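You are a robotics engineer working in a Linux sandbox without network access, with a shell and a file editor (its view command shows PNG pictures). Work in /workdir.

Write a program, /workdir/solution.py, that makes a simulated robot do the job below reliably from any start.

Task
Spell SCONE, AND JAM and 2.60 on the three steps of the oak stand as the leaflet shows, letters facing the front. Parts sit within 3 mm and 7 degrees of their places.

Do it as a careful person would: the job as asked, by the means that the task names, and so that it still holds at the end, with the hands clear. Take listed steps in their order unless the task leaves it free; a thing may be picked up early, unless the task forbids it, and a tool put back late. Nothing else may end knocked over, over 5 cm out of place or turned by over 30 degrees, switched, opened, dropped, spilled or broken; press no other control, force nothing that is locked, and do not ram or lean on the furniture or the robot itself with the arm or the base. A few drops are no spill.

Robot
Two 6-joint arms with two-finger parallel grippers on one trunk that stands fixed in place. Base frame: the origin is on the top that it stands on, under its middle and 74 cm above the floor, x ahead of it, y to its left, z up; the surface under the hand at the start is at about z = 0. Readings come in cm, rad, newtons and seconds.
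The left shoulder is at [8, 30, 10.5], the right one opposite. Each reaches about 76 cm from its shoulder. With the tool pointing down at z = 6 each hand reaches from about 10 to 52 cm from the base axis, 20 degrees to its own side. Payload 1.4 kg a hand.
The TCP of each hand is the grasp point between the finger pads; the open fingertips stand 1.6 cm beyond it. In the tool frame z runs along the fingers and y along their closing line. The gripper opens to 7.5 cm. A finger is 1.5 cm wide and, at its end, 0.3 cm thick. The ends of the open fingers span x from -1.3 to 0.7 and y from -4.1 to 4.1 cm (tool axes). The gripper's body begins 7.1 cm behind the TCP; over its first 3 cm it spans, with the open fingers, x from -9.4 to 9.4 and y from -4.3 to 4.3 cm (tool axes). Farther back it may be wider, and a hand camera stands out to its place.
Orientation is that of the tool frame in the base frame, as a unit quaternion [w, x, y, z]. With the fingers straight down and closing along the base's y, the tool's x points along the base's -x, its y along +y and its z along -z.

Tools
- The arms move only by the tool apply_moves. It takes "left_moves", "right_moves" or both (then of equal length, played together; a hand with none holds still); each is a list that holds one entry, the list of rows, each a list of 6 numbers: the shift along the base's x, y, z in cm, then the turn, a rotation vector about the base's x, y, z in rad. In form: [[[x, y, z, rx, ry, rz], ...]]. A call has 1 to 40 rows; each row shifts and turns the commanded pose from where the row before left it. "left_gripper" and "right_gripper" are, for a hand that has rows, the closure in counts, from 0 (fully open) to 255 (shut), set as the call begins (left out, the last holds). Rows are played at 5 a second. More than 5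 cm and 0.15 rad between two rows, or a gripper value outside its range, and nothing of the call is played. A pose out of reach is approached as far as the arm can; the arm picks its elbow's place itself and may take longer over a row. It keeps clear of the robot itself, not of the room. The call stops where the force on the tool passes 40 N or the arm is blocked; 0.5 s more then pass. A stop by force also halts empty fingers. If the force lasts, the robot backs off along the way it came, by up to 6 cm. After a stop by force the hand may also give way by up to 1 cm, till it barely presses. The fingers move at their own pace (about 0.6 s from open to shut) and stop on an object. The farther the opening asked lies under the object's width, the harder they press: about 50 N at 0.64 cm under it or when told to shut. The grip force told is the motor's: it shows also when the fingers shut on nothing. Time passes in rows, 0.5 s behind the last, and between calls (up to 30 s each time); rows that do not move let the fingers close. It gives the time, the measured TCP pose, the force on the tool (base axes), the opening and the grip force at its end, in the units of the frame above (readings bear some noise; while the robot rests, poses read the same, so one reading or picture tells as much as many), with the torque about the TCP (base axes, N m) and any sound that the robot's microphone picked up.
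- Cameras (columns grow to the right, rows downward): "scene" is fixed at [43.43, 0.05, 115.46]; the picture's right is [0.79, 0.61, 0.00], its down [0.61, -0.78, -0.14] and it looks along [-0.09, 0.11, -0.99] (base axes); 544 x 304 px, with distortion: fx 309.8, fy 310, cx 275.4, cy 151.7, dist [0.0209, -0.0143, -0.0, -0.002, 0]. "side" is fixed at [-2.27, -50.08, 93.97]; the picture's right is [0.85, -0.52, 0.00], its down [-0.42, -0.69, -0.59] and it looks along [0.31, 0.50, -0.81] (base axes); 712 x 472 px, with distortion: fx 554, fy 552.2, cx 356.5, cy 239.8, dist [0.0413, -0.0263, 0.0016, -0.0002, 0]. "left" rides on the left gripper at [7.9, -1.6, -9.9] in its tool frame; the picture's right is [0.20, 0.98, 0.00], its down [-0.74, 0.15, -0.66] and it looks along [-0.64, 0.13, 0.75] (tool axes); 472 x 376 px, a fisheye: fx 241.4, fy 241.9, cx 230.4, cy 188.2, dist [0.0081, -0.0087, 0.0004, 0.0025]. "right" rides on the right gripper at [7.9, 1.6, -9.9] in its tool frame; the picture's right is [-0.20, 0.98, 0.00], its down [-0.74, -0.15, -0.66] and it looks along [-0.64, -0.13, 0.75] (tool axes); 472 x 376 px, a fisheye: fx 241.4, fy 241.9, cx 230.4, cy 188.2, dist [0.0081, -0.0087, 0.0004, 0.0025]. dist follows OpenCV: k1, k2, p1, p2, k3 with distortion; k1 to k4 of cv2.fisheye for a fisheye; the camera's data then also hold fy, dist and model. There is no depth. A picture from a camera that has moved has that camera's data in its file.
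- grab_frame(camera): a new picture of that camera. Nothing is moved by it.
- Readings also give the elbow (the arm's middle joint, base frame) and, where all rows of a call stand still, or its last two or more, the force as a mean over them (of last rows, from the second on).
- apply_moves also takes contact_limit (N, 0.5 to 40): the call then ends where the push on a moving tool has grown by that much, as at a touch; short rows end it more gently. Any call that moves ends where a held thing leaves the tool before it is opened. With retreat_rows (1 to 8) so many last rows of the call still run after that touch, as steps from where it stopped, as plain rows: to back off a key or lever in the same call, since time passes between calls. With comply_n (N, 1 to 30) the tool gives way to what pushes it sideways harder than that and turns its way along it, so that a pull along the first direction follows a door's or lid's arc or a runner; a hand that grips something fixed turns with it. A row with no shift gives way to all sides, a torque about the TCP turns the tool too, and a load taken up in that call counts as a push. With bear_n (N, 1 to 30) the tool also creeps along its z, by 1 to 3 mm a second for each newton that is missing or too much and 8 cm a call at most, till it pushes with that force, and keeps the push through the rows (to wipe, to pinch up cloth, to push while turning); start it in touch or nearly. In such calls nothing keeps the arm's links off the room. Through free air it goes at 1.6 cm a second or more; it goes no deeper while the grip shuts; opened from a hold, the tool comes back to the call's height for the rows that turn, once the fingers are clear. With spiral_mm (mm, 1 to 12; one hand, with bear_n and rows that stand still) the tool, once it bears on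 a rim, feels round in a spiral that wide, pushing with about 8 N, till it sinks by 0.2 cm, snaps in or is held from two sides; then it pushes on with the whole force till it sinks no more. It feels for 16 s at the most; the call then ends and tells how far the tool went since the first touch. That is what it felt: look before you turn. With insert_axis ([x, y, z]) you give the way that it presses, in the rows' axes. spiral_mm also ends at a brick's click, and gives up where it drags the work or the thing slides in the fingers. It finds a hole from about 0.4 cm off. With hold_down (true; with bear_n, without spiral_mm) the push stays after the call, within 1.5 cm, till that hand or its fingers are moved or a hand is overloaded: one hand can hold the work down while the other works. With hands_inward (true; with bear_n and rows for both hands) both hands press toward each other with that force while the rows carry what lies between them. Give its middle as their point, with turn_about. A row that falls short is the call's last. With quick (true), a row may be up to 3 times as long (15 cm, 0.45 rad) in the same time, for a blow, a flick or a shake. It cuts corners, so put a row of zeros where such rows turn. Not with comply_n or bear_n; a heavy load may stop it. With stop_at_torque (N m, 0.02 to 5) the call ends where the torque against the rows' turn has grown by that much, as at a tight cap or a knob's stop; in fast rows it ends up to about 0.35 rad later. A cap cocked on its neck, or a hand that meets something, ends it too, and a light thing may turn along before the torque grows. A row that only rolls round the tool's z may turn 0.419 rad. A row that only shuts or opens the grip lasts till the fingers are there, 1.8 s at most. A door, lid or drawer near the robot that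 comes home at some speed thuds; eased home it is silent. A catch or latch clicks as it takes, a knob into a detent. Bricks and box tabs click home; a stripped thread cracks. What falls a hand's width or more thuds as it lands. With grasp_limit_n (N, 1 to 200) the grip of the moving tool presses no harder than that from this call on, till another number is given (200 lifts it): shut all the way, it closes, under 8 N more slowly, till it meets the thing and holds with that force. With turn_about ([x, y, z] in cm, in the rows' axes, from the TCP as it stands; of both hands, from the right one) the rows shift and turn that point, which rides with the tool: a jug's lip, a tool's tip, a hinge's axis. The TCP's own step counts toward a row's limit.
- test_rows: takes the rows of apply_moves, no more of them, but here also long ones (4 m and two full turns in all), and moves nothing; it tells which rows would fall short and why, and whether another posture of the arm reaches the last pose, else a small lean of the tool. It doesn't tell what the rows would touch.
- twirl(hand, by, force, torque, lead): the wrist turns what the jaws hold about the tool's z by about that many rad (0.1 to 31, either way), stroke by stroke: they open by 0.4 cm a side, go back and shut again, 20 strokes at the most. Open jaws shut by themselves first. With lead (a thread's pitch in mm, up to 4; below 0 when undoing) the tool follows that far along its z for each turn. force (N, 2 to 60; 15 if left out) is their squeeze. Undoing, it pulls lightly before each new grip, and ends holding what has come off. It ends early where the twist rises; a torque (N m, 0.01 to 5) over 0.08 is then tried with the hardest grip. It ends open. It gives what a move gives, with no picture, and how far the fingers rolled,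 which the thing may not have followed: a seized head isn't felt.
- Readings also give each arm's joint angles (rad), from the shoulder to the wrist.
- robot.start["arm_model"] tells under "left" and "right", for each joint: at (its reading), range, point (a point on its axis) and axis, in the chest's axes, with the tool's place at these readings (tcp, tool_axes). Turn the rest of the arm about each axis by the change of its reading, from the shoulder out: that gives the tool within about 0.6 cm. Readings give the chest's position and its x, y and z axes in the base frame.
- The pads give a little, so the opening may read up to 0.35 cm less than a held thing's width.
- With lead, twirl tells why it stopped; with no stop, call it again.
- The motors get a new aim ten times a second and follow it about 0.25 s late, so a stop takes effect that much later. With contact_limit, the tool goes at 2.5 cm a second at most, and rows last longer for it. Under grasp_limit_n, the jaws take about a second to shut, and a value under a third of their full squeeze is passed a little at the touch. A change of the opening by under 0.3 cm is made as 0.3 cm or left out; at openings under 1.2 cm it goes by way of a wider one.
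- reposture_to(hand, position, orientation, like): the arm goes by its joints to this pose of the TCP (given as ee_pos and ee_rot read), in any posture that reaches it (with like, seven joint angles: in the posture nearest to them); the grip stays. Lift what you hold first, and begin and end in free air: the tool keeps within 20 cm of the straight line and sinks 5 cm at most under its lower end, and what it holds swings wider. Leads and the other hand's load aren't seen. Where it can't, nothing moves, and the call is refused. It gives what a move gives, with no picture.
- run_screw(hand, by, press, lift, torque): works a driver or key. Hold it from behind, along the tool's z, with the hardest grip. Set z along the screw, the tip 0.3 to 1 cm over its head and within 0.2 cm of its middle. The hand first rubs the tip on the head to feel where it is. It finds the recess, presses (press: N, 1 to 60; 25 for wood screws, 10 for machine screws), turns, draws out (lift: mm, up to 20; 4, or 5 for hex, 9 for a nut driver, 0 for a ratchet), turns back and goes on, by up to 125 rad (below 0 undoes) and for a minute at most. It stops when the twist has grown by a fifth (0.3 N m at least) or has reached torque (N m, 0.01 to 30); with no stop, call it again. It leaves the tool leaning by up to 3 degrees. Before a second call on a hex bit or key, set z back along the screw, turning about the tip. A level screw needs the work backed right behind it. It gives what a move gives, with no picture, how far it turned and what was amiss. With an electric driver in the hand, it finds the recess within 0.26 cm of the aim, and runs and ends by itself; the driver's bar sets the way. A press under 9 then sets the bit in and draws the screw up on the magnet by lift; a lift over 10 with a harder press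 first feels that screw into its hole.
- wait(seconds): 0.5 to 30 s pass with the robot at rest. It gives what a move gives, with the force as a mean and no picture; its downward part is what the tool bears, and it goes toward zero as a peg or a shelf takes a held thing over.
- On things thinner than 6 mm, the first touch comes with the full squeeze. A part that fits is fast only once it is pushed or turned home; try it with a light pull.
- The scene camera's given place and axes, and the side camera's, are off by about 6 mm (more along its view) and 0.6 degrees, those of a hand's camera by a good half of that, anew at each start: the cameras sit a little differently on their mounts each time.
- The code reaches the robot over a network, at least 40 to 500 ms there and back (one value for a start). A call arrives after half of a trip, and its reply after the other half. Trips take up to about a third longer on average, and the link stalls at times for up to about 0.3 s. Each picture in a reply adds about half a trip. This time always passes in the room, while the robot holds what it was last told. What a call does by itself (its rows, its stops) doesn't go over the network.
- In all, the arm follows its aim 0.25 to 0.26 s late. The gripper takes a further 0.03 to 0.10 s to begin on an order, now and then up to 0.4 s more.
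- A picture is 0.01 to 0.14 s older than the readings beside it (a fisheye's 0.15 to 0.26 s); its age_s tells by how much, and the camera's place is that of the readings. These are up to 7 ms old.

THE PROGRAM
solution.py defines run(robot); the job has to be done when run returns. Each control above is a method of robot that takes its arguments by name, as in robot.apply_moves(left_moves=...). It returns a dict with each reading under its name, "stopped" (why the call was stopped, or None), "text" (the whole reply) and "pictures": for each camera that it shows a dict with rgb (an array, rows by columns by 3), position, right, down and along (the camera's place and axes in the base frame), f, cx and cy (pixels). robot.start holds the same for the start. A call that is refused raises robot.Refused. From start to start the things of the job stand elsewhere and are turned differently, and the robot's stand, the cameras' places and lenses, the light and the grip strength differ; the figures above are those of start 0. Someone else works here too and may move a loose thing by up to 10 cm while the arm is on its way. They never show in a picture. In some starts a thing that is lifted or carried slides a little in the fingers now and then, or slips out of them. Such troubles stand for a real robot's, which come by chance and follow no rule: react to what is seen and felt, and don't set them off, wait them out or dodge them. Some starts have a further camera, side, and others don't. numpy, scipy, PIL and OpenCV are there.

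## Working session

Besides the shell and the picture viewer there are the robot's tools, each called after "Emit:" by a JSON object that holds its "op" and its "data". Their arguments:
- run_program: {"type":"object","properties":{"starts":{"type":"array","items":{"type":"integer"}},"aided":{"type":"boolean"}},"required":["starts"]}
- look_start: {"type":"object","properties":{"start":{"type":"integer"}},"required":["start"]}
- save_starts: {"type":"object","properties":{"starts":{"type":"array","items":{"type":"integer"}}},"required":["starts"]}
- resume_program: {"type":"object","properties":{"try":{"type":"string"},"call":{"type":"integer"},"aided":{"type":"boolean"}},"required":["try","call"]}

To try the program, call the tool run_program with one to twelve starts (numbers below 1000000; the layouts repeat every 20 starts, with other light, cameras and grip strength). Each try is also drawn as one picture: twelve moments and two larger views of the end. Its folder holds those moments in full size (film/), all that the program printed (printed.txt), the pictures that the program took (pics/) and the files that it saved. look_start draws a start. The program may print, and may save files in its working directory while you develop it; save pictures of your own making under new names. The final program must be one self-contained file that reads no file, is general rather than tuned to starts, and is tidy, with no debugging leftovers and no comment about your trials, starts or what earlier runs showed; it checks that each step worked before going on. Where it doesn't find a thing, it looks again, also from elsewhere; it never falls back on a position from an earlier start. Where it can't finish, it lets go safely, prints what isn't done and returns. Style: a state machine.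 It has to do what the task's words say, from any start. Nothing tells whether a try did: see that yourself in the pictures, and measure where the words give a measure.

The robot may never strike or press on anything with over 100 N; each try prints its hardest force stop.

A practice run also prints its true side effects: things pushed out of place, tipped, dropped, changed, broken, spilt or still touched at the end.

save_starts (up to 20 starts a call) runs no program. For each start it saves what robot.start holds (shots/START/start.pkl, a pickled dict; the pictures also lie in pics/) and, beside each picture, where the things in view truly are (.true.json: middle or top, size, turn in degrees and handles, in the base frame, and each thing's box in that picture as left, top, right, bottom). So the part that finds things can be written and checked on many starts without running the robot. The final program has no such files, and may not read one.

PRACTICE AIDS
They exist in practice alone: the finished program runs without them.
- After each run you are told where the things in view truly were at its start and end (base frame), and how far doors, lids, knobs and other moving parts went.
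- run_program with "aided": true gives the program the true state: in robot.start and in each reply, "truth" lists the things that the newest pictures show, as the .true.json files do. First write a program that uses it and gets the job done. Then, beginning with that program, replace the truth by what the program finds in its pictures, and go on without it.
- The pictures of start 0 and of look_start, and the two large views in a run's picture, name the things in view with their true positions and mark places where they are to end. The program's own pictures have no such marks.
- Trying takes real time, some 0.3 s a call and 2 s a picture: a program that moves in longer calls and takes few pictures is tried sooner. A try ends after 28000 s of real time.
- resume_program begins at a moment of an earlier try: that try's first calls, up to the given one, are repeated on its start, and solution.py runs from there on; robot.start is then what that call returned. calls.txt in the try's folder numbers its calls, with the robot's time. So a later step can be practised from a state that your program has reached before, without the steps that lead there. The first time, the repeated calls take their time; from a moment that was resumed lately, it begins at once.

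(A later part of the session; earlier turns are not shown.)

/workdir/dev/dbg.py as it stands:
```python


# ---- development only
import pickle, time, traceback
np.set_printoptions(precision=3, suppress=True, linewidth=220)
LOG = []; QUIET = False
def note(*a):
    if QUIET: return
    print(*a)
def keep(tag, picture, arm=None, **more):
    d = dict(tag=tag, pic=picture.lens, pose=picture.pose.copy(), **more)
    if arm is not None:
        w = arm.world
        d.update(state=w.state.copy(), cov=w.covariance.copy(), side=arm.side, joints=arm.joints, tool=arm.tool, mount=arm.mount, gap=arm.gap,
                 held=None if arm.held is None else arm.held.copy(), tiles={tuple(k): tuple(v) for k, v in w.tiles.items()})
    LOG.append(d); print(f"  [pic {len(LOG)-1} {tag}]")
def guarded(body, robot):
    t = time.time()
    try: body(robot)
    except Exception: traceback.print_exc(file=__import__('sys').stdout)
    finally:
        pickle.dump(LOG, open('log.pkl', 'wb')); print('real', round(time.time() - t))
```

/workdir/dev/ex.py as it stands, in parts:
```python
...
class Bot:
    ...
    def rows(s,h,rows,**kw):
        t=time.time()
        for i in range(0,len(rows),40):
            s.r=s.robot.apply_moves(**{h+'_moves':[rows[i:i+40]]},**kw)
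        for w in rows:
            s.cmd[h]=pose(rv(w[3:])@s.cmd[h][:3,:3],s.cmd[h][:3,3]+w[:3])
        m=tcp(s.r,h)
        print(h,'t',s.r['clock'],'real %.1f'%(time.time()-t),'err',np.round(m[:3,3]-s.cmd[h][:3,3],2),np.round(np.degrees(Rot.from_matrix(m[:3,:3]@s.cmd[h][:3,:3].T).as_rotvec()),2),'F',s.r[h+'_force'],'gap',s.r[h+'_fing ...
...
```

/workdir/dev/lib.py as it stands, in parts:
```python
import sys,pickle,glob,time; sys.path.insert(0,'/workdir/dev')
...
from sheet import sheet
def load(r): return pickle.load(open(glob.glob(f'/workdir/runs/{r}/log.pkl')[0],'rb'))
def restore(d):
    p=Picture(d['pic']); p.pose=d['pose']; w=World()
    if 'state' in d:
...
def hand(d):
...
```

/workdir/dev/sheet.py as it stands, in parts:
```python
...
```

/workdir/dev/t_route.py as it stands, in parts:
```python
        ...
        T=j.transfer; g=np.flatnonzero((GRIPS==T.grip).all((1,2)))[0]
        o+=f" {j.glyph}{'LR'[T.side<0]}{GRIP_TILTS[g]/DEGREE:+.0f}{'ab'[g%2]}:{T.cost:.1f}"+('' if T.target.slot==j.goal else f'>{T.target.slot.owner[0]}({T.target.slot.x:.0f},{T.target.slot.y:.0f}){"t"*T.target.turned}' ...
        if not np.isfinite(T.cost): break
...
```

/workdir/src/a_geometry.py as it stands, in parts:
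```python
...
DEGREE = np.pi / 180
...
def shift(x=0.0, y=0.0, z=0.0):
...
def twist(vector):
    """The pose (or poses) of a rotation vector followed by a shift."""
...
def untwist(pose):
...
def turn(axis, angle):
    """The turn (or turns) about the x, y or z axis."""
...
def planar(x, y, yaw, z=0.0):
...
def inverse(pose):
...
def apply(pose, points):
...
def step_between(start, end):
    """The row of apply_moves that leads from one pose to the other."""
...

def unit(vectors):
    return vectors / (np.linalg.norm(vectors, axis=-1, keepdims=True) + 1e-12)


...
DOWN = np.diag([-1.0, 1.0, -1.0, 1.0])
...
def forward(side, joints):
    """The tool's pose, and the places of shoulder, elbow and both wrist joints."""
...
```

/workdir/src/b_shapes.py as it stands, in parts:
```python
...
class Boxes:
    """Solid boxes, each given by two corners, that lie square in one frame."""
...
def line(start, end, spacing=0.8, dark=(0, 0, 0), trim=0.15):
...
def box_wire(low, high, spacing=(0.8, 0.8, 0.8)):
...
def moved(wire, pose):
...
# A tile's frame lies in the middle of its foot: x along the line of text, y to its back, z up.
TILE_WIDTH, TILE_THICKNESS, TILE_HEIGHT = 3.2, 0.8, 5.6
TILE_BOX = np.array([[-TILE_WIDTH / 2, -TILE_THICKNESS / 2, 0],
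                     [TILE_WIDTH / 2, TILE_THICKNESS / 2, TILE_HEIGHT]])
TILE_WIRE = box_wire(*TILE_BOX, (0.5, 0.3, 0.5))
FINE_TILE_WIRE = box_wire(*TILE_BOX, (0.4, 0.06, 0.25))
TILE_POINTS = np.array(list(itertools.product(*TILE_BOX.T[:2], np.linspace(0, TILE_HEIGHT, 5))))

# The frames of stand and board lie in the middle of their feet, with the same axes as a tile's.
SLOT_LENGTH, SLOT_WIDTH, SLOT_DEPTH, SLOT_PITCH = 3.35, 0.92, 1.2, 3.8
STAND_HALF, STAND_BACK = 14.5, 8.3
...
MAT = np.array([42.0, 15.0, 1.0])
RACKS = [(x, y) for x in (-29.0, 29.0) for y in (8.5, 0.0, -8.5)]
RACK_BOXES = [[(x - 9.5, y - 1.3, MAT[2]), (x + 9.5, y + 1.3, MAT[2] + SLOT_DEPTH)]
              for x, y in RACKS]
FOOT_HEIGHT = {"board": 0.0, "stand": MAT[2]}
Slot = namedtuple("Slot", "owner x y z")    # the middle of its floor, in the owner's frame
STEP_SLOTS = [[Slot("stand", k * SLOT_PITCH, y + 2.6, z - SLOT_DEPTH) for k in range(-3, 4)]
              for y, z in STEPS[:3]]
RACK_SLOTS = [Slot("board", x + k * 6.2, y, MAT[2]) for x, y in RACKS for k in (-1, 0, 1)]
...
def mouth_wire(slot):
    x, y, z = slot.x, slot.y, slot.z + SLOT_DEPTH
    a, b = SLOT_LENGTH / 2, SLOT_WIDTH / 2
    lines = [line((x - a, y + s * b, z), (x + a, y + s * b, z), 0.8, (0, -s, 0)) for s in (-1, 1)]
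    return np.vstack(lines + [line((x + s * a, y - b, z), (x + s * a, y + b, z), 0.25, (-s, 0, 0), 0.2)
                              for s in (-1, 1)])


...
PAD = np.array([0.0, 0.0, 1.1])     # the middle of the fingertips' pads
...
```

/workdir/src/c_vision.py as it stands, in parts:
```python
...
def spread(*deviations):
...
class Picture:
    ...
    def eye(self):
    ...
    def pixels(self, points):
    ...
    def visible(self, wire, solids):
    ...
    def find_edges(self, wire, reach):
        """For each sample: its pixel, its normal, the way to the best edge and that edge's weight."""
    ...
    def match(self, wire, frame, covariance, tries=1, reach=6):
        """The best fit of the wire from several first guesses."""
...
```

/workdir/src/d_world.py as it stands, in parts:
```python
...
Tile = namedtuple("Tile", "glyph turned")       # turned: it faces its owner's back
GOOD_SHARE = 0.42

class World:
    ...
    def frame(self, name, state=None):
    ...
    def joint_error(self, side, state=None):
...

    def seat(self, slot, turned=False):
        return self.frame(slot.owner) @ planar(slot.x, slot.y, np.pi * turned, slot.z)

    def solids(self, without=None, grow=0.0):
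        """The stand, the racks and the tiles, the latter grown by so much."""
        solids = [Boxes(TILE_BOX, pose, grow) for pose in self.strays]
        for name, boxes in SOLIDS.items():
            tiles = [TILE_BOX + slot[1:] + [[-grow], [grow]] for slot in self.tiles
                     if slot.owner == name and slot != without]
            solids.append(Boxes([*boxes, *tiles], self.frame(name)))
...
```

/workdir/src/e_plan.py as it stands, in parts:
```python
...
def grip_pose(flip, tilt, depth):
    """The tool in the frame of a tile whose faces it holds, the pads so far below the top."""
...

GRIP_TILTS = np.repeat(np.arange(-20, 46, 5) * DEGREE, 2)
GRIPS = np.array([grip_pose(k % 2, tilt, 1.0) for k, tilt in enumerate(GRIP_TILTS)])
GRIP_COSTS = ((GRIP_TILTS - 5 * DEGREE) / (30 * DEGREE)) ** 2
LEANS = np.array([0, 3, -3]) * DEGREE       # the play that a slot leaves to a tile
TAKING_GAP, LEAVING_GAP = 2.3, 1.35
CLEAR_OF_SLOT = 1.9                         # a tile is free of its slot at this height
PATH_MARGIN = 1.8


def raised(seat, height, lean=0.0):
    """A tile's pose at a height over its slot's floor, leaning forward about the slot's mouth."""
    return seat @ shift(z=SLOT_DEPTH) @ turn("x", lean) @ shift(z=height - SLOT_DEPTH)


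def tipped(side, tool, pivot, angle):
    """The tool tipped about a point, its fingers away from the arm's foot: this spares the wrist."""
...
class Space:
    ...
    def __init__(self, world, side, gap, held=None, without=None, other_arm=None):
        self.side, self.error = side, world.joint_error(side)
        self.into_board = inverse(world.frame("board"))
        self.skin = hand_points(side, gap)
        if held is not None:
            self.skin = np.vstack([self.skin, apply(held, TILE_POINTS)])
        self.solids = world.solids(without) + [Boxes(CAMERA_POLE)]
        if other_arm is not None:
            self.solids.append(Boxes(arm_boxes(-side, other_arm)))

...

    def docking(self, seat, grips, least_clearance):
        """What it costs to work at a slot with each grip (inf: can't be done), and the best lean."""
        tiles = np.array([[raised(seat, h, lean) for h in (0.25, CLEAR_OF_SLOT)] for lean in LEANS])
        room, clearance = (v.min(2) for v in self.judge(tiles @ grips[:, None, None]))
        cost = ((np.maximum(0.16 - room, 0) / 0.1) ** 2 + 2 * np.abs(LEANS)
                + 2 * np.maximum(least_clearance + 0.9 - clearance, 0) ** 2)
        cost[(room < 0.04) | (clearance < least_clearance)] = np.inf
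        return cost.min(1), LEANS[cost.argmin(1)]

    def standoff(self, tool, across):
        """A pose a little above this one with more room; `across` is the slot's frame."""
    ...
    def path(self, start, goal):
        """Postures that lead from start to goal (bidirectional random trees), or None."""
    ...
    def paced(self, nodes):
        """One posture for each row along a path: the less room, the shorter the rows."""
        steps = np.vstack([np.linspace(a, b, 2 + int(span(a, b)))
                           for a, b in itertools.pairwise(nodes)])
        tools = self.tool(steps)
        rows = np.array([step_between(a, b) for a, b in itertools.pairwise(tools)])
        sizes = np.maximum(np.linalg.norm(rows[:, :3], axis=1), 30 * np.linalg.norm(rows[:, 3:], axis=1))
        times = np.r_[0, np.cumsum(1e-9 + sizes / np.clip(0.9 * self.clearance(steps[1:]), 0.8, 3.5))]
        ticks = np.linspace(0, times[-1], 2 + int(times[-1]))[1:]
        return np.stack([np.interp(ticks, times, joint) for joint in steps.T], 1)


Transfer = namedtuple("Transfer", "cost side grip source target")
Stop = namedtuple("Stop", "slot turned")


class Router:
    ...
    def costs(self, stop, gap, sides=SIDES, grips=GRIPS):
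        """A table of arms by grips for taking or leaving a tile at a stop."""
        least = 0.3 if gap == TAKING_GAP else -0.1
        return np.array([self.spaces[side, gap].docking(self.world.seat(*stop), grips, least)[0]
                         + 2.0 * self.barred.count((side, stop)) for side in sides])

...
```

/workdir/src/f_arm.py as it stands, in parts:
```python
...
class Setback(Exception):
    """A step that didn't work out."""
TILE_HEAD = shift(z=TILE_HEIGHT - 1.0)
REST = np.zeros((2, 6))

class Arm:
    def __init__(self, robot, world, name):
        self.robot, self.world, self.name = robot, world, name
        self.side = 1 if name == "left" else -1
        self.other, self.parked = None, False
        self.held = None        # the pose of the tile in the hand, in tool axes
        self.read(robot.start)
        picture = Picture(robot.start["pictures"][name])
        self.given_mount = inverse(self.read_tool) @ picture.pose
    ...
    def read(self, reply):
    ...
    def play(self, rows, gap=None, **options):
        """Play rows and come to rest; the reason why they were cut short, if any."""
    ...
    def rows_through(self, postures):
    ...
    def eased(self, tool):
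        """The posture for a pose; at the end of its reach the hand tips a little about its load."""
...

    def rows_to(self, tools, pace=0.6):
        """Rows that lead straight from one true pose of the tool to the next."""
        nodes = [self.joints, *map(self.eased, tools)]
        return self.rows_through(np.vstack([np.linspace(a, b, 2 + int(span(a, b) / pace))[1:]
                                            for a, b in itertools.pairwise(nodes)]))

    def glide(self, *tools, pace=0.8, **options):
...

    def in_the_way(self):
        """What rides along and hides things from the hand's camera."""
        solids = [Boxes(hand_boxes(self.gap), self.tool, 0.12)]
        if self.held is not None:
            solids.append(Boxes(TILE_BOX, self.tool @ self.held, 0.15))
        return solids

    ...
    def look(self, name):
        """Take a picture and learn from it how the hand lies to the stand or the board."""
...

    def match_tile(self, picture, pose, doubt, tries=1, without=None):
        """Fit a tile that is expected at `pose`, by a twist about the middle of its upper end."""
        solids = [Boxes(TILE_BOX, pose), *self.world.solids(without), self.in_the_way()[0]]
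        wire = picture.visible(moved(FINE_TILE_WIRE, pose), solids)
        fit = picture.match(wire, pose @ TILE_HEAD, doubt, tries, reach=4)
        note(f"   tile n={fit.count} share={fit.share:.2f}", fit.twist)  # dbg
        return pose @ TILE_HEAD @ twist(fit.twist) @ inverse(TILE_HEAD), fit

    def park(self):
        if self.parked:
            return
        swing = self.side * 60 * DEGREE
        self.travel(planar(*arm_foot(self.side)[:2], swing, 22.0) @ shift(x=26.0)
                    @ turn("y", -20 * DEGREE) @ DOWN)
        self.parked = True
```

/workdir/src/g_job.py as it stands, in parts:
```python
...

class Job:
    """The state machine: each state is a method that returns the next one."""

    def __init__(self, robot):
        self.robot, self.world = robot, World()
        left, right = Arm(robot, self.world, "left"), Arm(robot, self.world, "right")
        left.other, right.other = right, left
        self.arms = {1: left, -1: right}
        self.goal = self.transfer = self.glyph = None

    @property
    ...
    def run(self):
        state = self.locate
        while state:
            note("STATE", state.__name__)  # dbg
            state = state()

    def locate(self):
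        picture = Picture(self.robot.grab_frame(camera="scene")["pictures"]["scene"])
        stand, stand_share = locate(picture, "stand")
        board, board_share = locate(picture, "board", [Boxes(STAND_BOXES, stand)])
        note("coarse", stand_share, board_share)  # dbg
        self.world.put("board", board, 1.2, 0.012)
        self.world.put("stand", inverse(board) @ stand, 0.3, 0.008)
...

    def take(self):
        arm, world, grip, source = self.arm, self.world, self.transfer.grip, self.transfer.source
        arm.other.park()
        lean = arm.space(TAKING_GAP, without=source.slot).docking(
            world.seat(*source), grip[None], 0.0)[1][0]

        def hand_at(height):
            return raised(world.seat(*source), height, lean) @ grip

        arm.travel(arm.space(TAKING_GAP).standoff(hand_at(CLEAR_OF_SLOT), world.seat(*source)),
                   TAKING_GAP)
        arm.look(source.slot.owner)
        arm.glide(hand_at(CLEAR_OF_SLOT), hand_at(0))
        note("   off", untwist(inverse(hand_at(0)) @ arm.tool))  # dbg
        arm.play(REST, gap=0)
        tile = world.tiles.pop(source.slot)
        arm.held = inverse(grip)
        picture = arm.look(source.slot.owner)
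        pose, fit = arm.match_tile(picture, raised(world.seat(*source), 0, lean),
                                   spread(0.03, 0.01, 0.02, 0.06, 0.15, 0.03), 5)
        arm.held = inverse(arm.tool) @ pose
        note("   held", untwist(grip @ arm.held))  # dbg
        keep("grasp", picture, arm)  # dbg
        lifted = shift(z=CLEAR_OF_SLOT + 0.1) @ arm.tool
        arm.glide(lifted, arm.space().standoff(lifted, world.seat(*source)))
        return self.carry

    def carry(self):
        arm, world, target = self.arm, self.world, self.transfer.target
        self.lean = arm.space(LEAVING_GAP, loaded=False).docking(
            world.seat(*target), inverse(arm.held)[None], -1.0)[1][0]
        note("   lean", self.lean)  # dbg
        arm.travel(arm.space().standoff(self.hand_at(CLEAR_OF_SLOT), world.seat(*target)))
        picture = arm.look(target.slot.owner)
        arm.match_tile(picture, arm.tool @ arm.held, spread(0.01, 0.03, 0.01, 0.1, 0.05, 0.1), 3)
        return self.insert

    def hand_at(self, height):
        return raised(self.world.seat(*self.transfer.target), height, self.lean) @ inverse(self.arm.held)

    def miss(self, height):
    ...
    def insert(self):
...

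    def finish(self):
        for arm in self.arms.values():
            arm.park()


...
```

View /workdir/v/a.png

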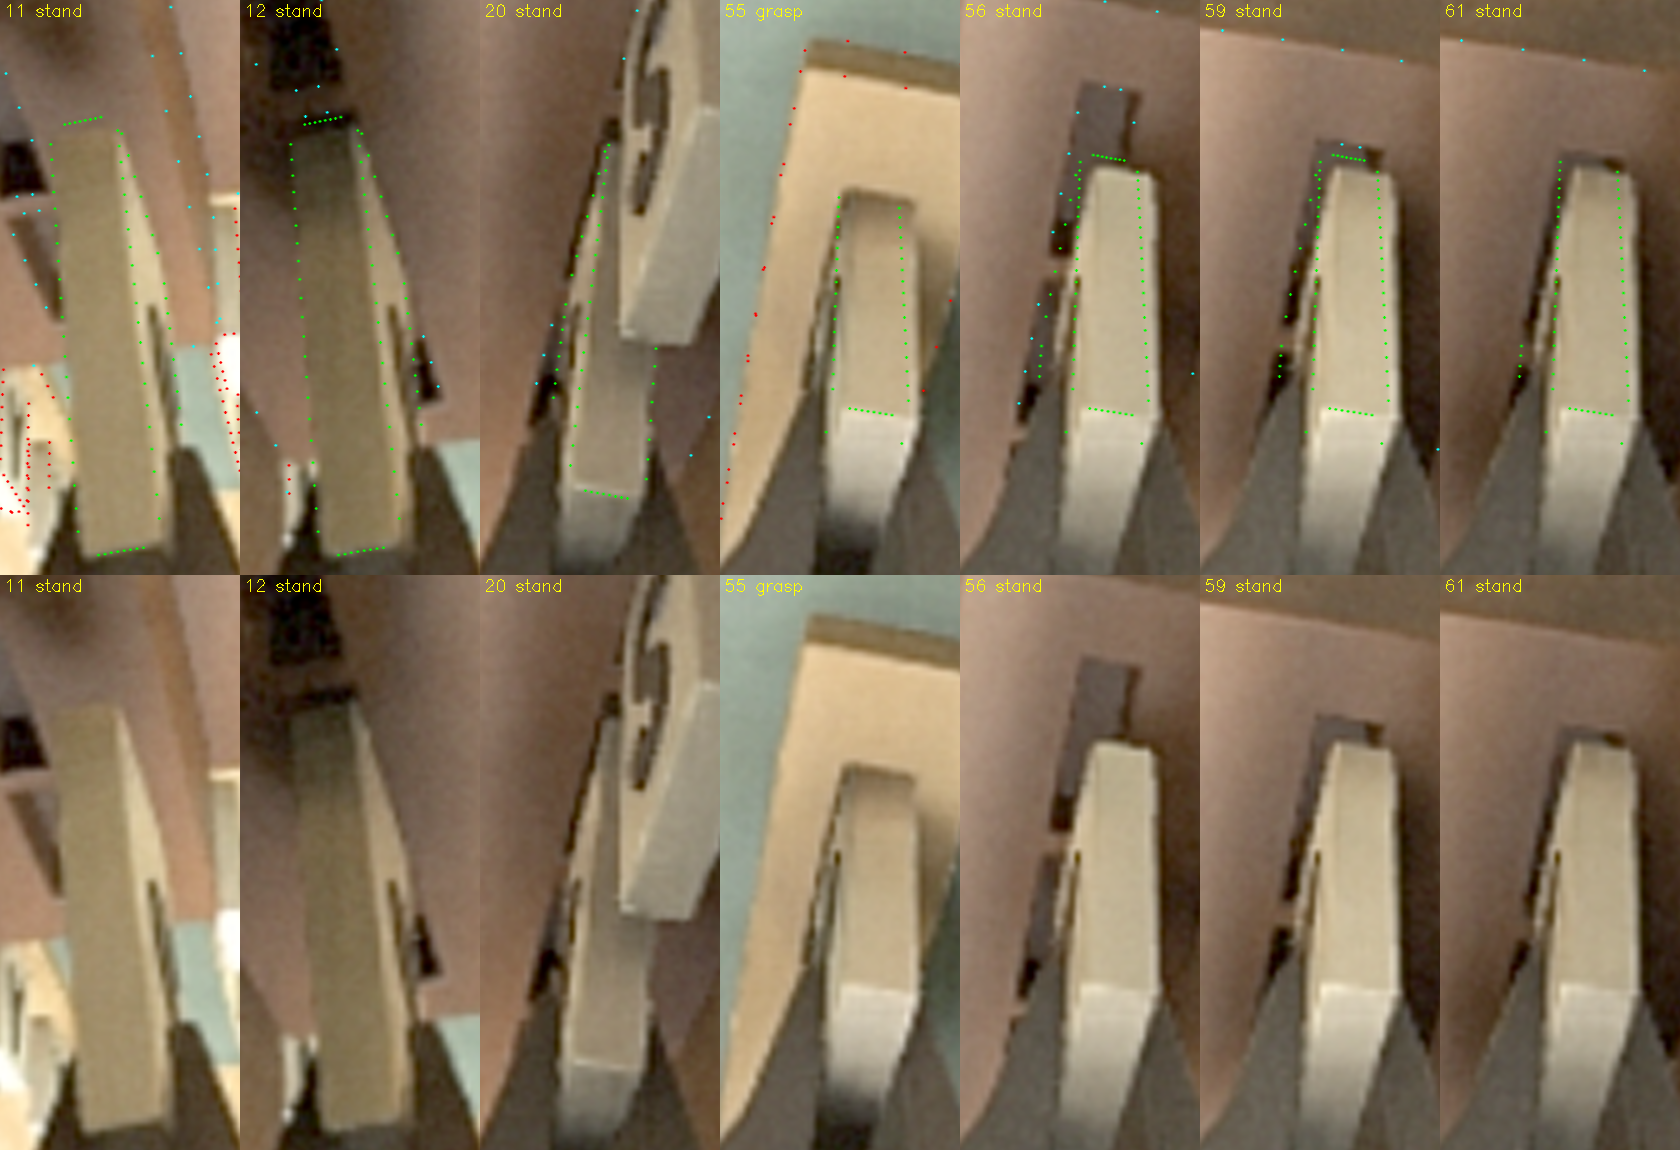

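```bash
cd /workdir; export OMP_NUM_THREADS=1 OPENBLAS_NUM_THREADS=1; cat > dev/tba.py <<'E'
import sys; sys.path.insert(0,'dev')
from lib import *
L=load('010_start1')
G={10:[11,12,13],18:[19,20],25:[26,27,28],35:[36,37,38],45:[46,47,48],55:[56,57,58,59]}
def squared(held):
    # lay the tile in the pads' mid-plane
    n=np.array([0,np.sign(held[1,1]),0]); x=unit(held[:3,0]*[1,0,1]); T=np.eye(4); T[:3,:3]=np.stack([x,n,np.cross(x,n)],1); T[:3,3]=held[:3,3]*[1,0,1]; return T
np.set_printoptions(precision=2)
for g,ids in G.items():
    d=L[g]; p,w=restore(d); sl=min(RACK_SLOTS,key=lambda s:np.linalg.norm(w.seat(s)[:3,3]-(d['tool']@d['held'])[:3,3]))
    h0=squared(inverse(d['tool'])@w.seat(sl)); print('grasp',g,d['side'],untwist(inverse(h0)@inverse(d['tool'])@w.seat(sl)))
    for i in ids:
        d=L[i]; p,w=restore(d); T=d['tool']@h0; eye=apply(inverse(T),p.eye); sx,sy=np.sign(eye[:2]); t=.4; o=''
        E={'sil':((sx*1.6,-sy*t,.6),(sx*1.6,-sy*t,4.2),(0,-sy,0)),'silfoot':((sx*1.6,-sy*t,-.1),(sx*1.6,-sy*t,.45),(0,-sy,0)),'crease':((sx*1.6,sy*t,.6),(sx*1.6,sy*t,2.2),(0,sy,0)),
           'botlong':((sx*1.4,sy*t,0),(-sx*1.6,sy*t,0),(0,sy,0)),'far':((-sx*1.6,sy*t,.5),(-sx*1.6,sy*t,2.5),(0,sy,0)),'botshort':((sx*1.6,-.35,0),(sx*1.6,.35,0),(sx,0,0)),'top':((sx*1.6,-.4,5.6),(sx*1.6,.4,5.6),(sx,0,0))}
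        for n,(a,b,out) in E.items():
            wi=p.visible(moved(line(a,b,.08),T),w.solids()+hand(d)[:1])
            if len(wi)<2: o+=f' {n}   -  '; continue
            at,nr,way,wt=p.find_edges(wi,3.5); k=((p.pixels(wi[:,0]+.01*T[:3,:3]@out)-at)*nr).sum(1)/.01
            o+=f' {n} {np.median(way/k):+.2f}({wt.mean():.1f})'
        print('   ',i,o)
E
python3 dev/tba.py
```

```text
grasp 10 -1 [-0.04 -0.    0.    0.    0.02 -0.  ]
    11  sil +0.02(0.8) silfoot +0.07(0.0) crease -0.05(1.0) botlong -0.07(1.0) far -0.09(1.0) botshort -0.25(0.4) top -0.14(1.0)
    12  sil +0.02(0.5) silfoot +0.03(0.1) crease -0.07(1.0) botlong   -   far -0.03(1.0) botshort   -   top -0.16(1.0)
    13  sil +0.01(0.4) silfoot +0.01(0.4) crease -0.07(1.0) botlong +0.07(1.0) far -0.03(1.0) botshort -0.26(1.0) top -0.12(1.0)
grasp 18 1 [ 0.   -0.   -0.    0.   -0.01 -0.  ]
    19  sil +0.04(1.0) silfoot +0.02(0.7) crease +0.03(1.0) botlong -0.10(1.0) far -0.10(1.0) botshort -0.18(1.0) top -0.06(1.0)
    20  sil +0.05(0.9) silfoot   -   crease +0.02(1.0) botlong +0.07(1.0) far -0.04(1.0) botshort   -   top -0.09(1.0)
grasp 25 -1 [ 0.   -0.   -0.    0.   -0.02 -0.  ]
    26  sil +0.07(1.0) silfoot +0.12(0.9) crease +0.05(1.0) botlong -0.14(1.0) far -0.11(1.0) botshort -0.24(0.3) top -0.03(1.0)
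    27  sil +0.05(0.8) silfoot +0.06(0.6) crease +0.03(1.0) botlong -0.15(1.0) far -0.13(1.0) botshort +0.08(1.0) top -0.03(1.0)
    28  sil +0.05(0.6) silfoot +0.08(0.7) crease +0.06(1.0) botlong -0.14(1.0) far -0.04(1.0) botshort -0.20(1.0) top -0.01(1.0)
grasp 35 1 [-0.    0.   -0.    0.    0.01  0.  ]
    36  sil +0.03(0.9) silfoot +0.00(0.4) crease -0.08(1.0) botlong -0.06(1.0) far -0.06(1.0) botshort -0.26(1.0) top -0.15(1.0)
    37  sil +0.00(0.8) silfoot   -   crease +0.06(1.0) botlong -0.06(1.0) far -0.03(1.0) botshort   -   top -0.17(1.0)
    38  sil -0.00(1.0) silfoot   -   crease +0.06(1.0) botlong -0.06(1.0) far -0.03(1.0) botshort   -   top -0.17(1.0)
grasp 45 1 [-0.    0.   -0.    0.    0.13  0.  ]
    46  sil +0.05(0.9) silfoot -0.01(0.6) crease -0.09(1.0) botlong -0.08(0.9) far -0.12(1.0) botshort -0.19(1.0) top -0.10(1.0)
    47  sil +0.01(0.1) silfoot   -   crease   -   botlong -0.06(1.0) far -0.03(1.0) botshort   -   top -0.11(1.0)
    48  sil +0.01(0.9) silfoot   -   crease +0.07(1.0) botlong -0.07(1.0) far -0.04(1.0) botshort   -   top -0.08(1.0)
grasp 55 1 [ 0.   -0.   -0.   -0.   -0.03 -0.  ]
    56  sil +0.05(1.0) silfoot +0.02(1.0) crease +0.07(1.0) botlong -0.03(1.0) far -0.01(1.0) botshort -0.13(1.0) top +0.05(0.8)
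    57  sil +0.03(1.0) silfoot +0.02(1.0) crease +0.08(1.0) botlong -0.03(1.0) far -0.01(1.0) botshort -0.15(1.0) top +0.06(0.9)
    58  sil +0.05(1.0) silfoot +0.02(1.0) crease +0.07(1.0) botlong -0.03(1.0) far -0.02(1.0) botshort -0.13(1.0) top +0.06(0.8)
    59  sil +0.04(1.0) silfoot +0.02(1.0) crease +0.07(1.0) botlong -0.03(1.0) far -0.02(1.0) botshort -0.14(1.0) top +0.06(0.9)
```

```bash
cd /workdir; export OMP_NUM_THREADS=1 OPENBLAS_NUM_THREADS=1; python3 - <<'E'
import re
def sub(f,*pairs):
    s=open(f).read()
    for a,b in pairs:
        assert a in s,(f,a); s=s.replace(a,b)
    open(f,'w').write(s)
sub('src/b_shapes.py',
("3.2, 0.8, 5.6","3.2, 0.84, 5.6"),
("FINE_TILE_WIRE = box_wire(*TILE_BOX, (0.4, 0.06, 0.25))\n","FINE_TILE_WIRE = box_wire(*TILE_BOX, (0.3, 0.05, 0.25))\n"),
("SLOT_LENGTH, SLOT_WIDTH, SLOT_DEPTH, SLOT_PITCH = 3.35, 0.92, 1.2, 3.8","SLOT_LENGTH, SLOT_WIDTH, SLOT_PITCH = 3.35, 0.92, 3.8\nSLOT_DEPTH = {\"stand\": 1.4, \"board\": 1.17}"),
("RACK_BOXES = [[(x - 9.5, y - 1.3, MAT[2]), (x + 9.5, y + 1.3, MAT[2] + SLOT_DEPTH)]\n              for x, y in RACKS]","RACK_TOP = MAT[2] + SLOT_DEPTH[\"board\"]\nRACK_BOXES = [[(x - 9.5, y - 1.3, MAT[2]), (x + 9.5, y + 1.3, RACK_TOP)] for x, y in RACKS]"),
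("y + 2.6, z - SLOT_DEPTH) for k in range(-3, 4)]\n              for y, z","y + 2.6, z - SLOT_DEPTH[\"stand\"])\n               for k in range(-3, 4)] for y, z"),
("slot.z + SLOT_DEPTH\n","slot.z + SLOT_DEPTH[slot.owner]\n"),
)
sub('src/b_shapes.py',("TILE_POINTS =","FINE_TILE_WIRE[FINE_TILE_WIRE[:, 0, 2] == 0, 0] *= (0.92, 0.88, 1)      # its foot tapers\nTILE_POINTS ="))
sub('src/c_vision.py',("MAT[2] + SLOT_DEPTH)","RACK_TOP)"))
sub('src/d_world.py',('''    def seat(self, slot, turned=False):
        return self.frame(slot.owner) @ planar(slot.x, slot.y, np.pi * turned, slot.z)
''','''    def seat(self, slot, turned=False):
        """The pose of a tile that stands in a slot."""
        return self.frame(slot.owner) @ planar(slot.x, slot.y, np.pi * turned, slot.z)

    def over(self, stop, height, lean=0.0):
        """The pose of a tile whose foot is so high over a slot's mouth, leaning about that."""
        return (self.seat(*stop) @ shift(z=SLOT_DEPTH[stop.slot.owner]) @ turn("x", lean)
                @ shift(z=height))
'''),("GOOD_SHARE =",'Stop = namedtuple("Stop", "slot turned")\nGOOD_SHARE ='))
sub('src/e_plan.py',
('Stop = namedtuple("Stop", "slot turned")\n',''),
('''GRIP_TILTS = np.repeat(np.arange(-20, 46, 5) * DEGREE, 2)
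GRIPS = np.array([grip_pose(k % 2, tilt, 1.0) for k, tilt in enumerate(GRIP_TILTS)])
GRIP_COSTS = ((GRIP_TILTS - 5 * DEGREE) / (30 * DEGREE)) ** 2
''','''GRIP_CHOICES = np.array(list(itertools.product((0, 1), np.arange(-20, 46, 5) * DEGREE, (1.0, 1.7))))
GRIPS = np.array([grip_pose(*choice) for choice in GRIP_CHOICES])
GRIP_COSTS = (GRIP_CHOICES[:, 1] / DEGREE - 5) ** 2 / 900 + 0.4 * (GRIP_CHOICES[:, 2] < 1.5)
'''),
('''CLEAR_OF_SLOT = 1.9                         # a tile is free of its slot at this height
''','''LET_GO, HOVER, FREE = -1.05, 0.4, 0.8       # heights of a tile's foot over a slot's mouth
'''),
('''def raised(seat, height, lean=0.0):
    """A tile's pose at a height over its slot's floor, leaning forward about the slot's mouth."""
    return seat @ shift(z=SLOT_DEPTH) @ turn("x", lean) @ shift(z=height - SLOT_DEPTH)


''','''def off_tile(tile, grip):
    """The tool's pose with its open fingers just above the tile that it is to take or has left."""
    return tile @ shift(z=TILE_HEIGHT - apply(grip, PAD)[2] + 0.9) @ grip


'''),
("        self.side, self.error = side, world.joint_error(side)","        self.world, self.side, self.error = world, side, world.joint_error(side)"),
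("def docking(self, seat, grips, least_clearance)","def docking(self, stop, grips, least_clearance)"),
("[[raised(seat, h, lean) for h in (0.25, CLEAR_OF_SLOT)] for lean in LEANS]","[[self.world.over(stop, h, lean) for h in (LET_GO, FREE)] for lean in LEANS]"),
("docking(self.world.seat(*stop), grips","docking(stop, grips"),
)
s=open('src/f_arm.py').read()
a=s.index('    def rows_to('); b=s.index('    def in_the_way')
s=s[:a]+'''    def glide(self, *tools, pace=0.7, pause=0, **options):
        """Go straight from one pose to the next, after a pause of so many rows."""
        nodes = [self.joints, *map(self.eased, tools)]
        steps = [nodes[0]] * pause
        for a, b in itertools.pairwise(nodes):
            size = row_size(step_between(*forward(self.side, [a, b])[0]))
            steps += list(np.linspace(a, b, 2 + int(size / pace))[1:])
        stopped = self.play(self.rows_through(steps), **options)
        if stopped and "contact_limit" not in options:
            raise Setback(f"the hand was stopped: {stopped}")

    def travel(self, tool, gap=None):
        """Go to a pose by a path that keeps clear of everything."""
        space = self.space(max(self.gap, gap or 0))
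        nodes = space.path(self.joints, self.eased(tool))
        if nodes is None:
            raise Setback("no free path")
        stopped = self.play(self.rows_through(space.paced(nodes)), gap)
        if stopped:
            raise Setback(f"the hand was stopped on its way: {stopped}")

'''+s[b:]
a=s.index('    def match_tile('); b=s.index('    def park')
s=s[:a]+'''    def match_tile(self, picture, pose, doubt, far_doubt, without=None):
        """Fit a tile that is expected at `pose` but may have shifted; its pose and the fit."""
        solids = [Boxes(TILE_BOX, pose, -0.14), *self.world.solids(without), self.in_the_way()[0]]
        wire = picture.visible(moved(FINE_TILE_WIRE, pose), solids)
        near = picture.match(wire, pose @ TILE_HEAD, doubt, 2, reach=3)
        far = picture.match(wire, pose @ TILE_HEAD, far_doubt, 20, reach=5)
        fit = far if far.support > near.support + 7 else near
        note(f"   tile n={fit.count} near={near.support:.0f} far={far.support:.0f}", near.twist, far.twist, "SHIFTED" * (fit is far))  # dbg
        return pose @ TILE_HEAD @ twist(fit.twist) @ inverse(TILE_HEAD), fit

    @property
    def gripping(self):
        return abs(self.gap - TILE_THICKNESS) < 0.35

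    def watch_load(self, picture):
        """Measure how the tile sits between the fingers, where it may have slid."""
        pose, fit = self.match_tile(picture, self.tool @ self.held,
                                    spread(0.004, 0.008, 0.005, 0.05, 0.03, 0.05),
                                    spread(0.005, 0.12, 0.005, 0.25, 0.03, 0.4))
        self.held = inverse(self.tool) @ pose

'''+s[b:]
s=s.replace('''class Arm:''','''def between_pads(pose):
    """A tile's pose in tool axes, laid into the plane midway between the fingers."""
    across, along = np.array([0, np.sign(pose[1, 1]), 0]), unit(pose[:3, 0] * (1, 0, 1))
    pose = shift(*pose[:3, 3] * (1, 0, 1))
    pose[:3, :3] = np.stack([along, across, np.cross(along, across)], 1)
    return pose


class Arm:''')
open('src/f_arm.py','w').write(s)
sub('src/e_plan.py',('''        rows = np.array([step_between(a, b) for a, b in itertools.pairwise(tools)])
        sizes = np.maximum(np.linalg.norm(rows[:, :3], axis=1), 30 * np.linalg.norm(rows[:, 3:], axis=1))
''','''        sizes = np.array([row_size(step_between(a, b)) for a, b in itertools.pairwise(tools)])
'''))
sub('src/a_geometry.py',("def unit(",'''def row_size(row):
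    return max(np.linalg.norm(row[:3]), 28 * np.linalg.norm(row[3:]))


def unit('''))
s=open('src/g_job.py').read()
a=s.index('    def take(self)'); b=s.index('    def finish')
s=s[:a]+'''    def take(self):
        """Take the tile out of its slot by its faces."""
        arm, world, grip, source = self.arm, self.world, self.transfer.grip, self.transfer.source
        arm.other.park()
        lean = arm.space(TAKING_GAP, without=source.slot).docking(source, grip[None], 0.0)[1][0]
        depth = SLOT_DEPTH[source.slot.owner]
        above = off_tile(world.over(source, -depth, lean), grip)
        arm.travel(arm.space(TAKING_GAP).standoff(above, world.seat(*source)), TAKING_GAP)
        picture = arm.look(source.slot.owner)
        seen, fit = arm.match_tile(picture, world.seat(*source), IN_SLOT, ASKEW, source.slot)
        if fit.share < GOOD_SHARE:
            raise Setback("the tile isn't in its slot")
        along = (inverse(world.seat(*source)) @ seen)[0, 3]
        tile = world.over(source, -depth, lean) @ shift(x=along)
        arm.glide(off_tile(tile, grip), tile @ grip)
        note("   off", untwist(inverse(tile @ grip) @ arm.tool))  # dbg
        arm.play(REST[:1], gap=0)
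        if not arm.gripping:
            raise Setback("the fingers missed the tile")
        del world.tiles[source.slot]
        arm.held = inverse(grip)
        arm.look(source.slot.owner)
        arm.held = between_pads(inverse(arm.tool) @ world.seat(*source) @ shift(x=along))
        note("   held", untwist(grip @ arm.held))  # dbg
        lifted = shift(z=depth + FREE) @ arm.tool
        arm.glide(lifted, arm.space().standoff(lifted, world.seat(*source)))
        return self.carry

    def hand_at(self, height, aside=(0, 0)):
        tile = self.world.over(self.transfer.target, height, self.lean) @ shift(*aside)
        return tile @ inverse(self.arm.held)

    def miss(self):
        """Where the held tile's foot is, seen from the mouth of the slot that it is to go into."""
        mouth = self.world.over(self.transfer.target, 0, self.lean)
        return (inverse(mouth) @ self.arm.tool @ self.arm.held)[:3, 3]

    def watch(self):
        if not self.arm.gripping:
            raise Setback("the tile has slipped out")
        self.arm.watch_load(self.arm.look(self.transfer.target.slot.owner))

    def carry(self):
        """Bring the tile close to its slot."""
        arm, target = self.arm, self.transfer.target
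        space = arm.space(LEAVING_GAP, loaded=False)
        self.lean = space.docking(target, inverse(arm.held)[None], -1.0)[1][0]
        note("   lean", self.lean)  # dbg
        arm.travel(arm.space().standoff(self.hand_at(FREE), self.world.seat(*target)))
        self.watch()
        return self.insert

    def insert(self):
        """Line the tile up over the slot by sight and ease it in; feel around if it won't go."""
        arm = self.arm
        arm.glide(self.hand_at(FREE), self.hand_at(HOVER))
        for aside in TRIAL_OFFSETS:
            self.watch()
            note("   MISS", self.miss(), aside)  # dbg
            if np.abs(self.miss()[:2] - aside).max() > 0.25:
                arm.glide(self.hand_at(HOVER, aside))
                self.watch()
                note("   MISS", self.miss(), aside)  # dbg
            arm.glide(self.hand_at(HOVER - 0.1, aside), self.hand_at(-0.55, aside), pace=0.2)
            note("   DOWN", self.miss(), arm.force)  # dbg
            if self.miss()[2] < -0.33:
                return self.release
            arm.glide(self.hand_at(HOVER + 0.5, aside))
        raise Setback("the tile won't go into its slot")

    def release(self):
        arm, world, target = self.arm, self.world, self.transfer.target
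        arm.glide(self.hand_at(LET_GO, self.miss()[:2] / 2), pace=0.25)
        note("   SEAT", self.miss(), arm.force)  # dbg
        above = off_tile(arm.tool @ arm.held, inverse(arm.held))
        arm.held = None
        world.tiles[target.slot] = Tile(self.glyph, target.turned)
        arm.glide(above, arm.space(LEAVING_GAP).standoff(above, world.seat(*target)),
                  pause=4, gap=LEAVING_GAP)
        picture = arm.look(target.slot.owner)
        arm.match_tile(picture, world.seat(*target), IN_SLOT, ASKEW, target.slot)
        return self.choose

'''+s[b:]
s=s.replace('''

class Job:''','''TRIAL_OFFSETS = [(0, 0), (0, 0), (0, 0.15), (0, -0.15), (0.2, 0), (-0.2, 0), (0.2, 0.15),
                 (-0.2, -0.15), (0.2, -0.15), (-0.2, 0.15)]
IN_SLOT, ASKEW = spread(0.01, 0.005, 0.01, 0.07, 0.07, 0.04), spread(0.05, 0.06, 0.02, 0.25, 0.25, 0.4)


class Job:''')
s=s.replace('''            state = state()
''','''            try:
                state = state()
            except Setback as setback:
                note("SETBACK", setback)  # dbg
                for name in ("left", "right", "scene"):  # dbg
                    keep(name, Picture(self.robot.grab_frame(camera=name)["pictures"][name]))  # dbg
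                return
''')
open('src/g_job.py','w').write(s)
E
dev/build.sh; sed -i "s/{GRIP_TILTS\[g\]\/DEGREE:+.0f}{'ab'\[g%2\]}/{GRIP_CHOICES[g,1]\/DEGREE:+.0f}{'abAB'[int(GRIP_CHOICES[g,0]+2*(GRIP_CHOICES[g,2]>1.5))]}/" dev/t_route.py; python3 dev/t_route.py "[0,1,17]"
```

```text
0 -171 22s  SR+20B:1.5 CL+5B:6.6>s(8,-6) CR+15B:1.6 OR+15B:1.3 NR+35b:3.0 EL+5B:6.5>s(8,-6) ER+10B:1.5 AL+25B:0.5 NL+20B:0.4 DL+20B:0.4 JL+10B:0.1 AL+0A:0.1 ML+0A:0.1 2R+10B:0.0 6R+10B:0.1 0R+10B:0.1
1 -90 4s  SR+30b:2.5 CL+20A:1.5 OR+20B:1.6 NL+25A:1.8 EL+30a:2.3 AL+5A:0.0 NL+5A:0.0 DL+10A:0.0 JL+15A:0.1 AL+15A:0.2 ML+20A:0.4 2R+5B:0.0 6R+10B:0.1 0R+10B:0.1
17 -168 4s  SR+25B:2.5 CL+25B:3.3 OR+20B:1.5 NR+20B:1.5 EL+20B:1.8 AL+20B:0.2 NL+15B:0.2 DL+15B:0.1 JL+10B:0.1 AL+0A:0.0 ML+0A:0.0 2R+20B:0.6 6R+10B:0.6 0R+10B:0.1
```

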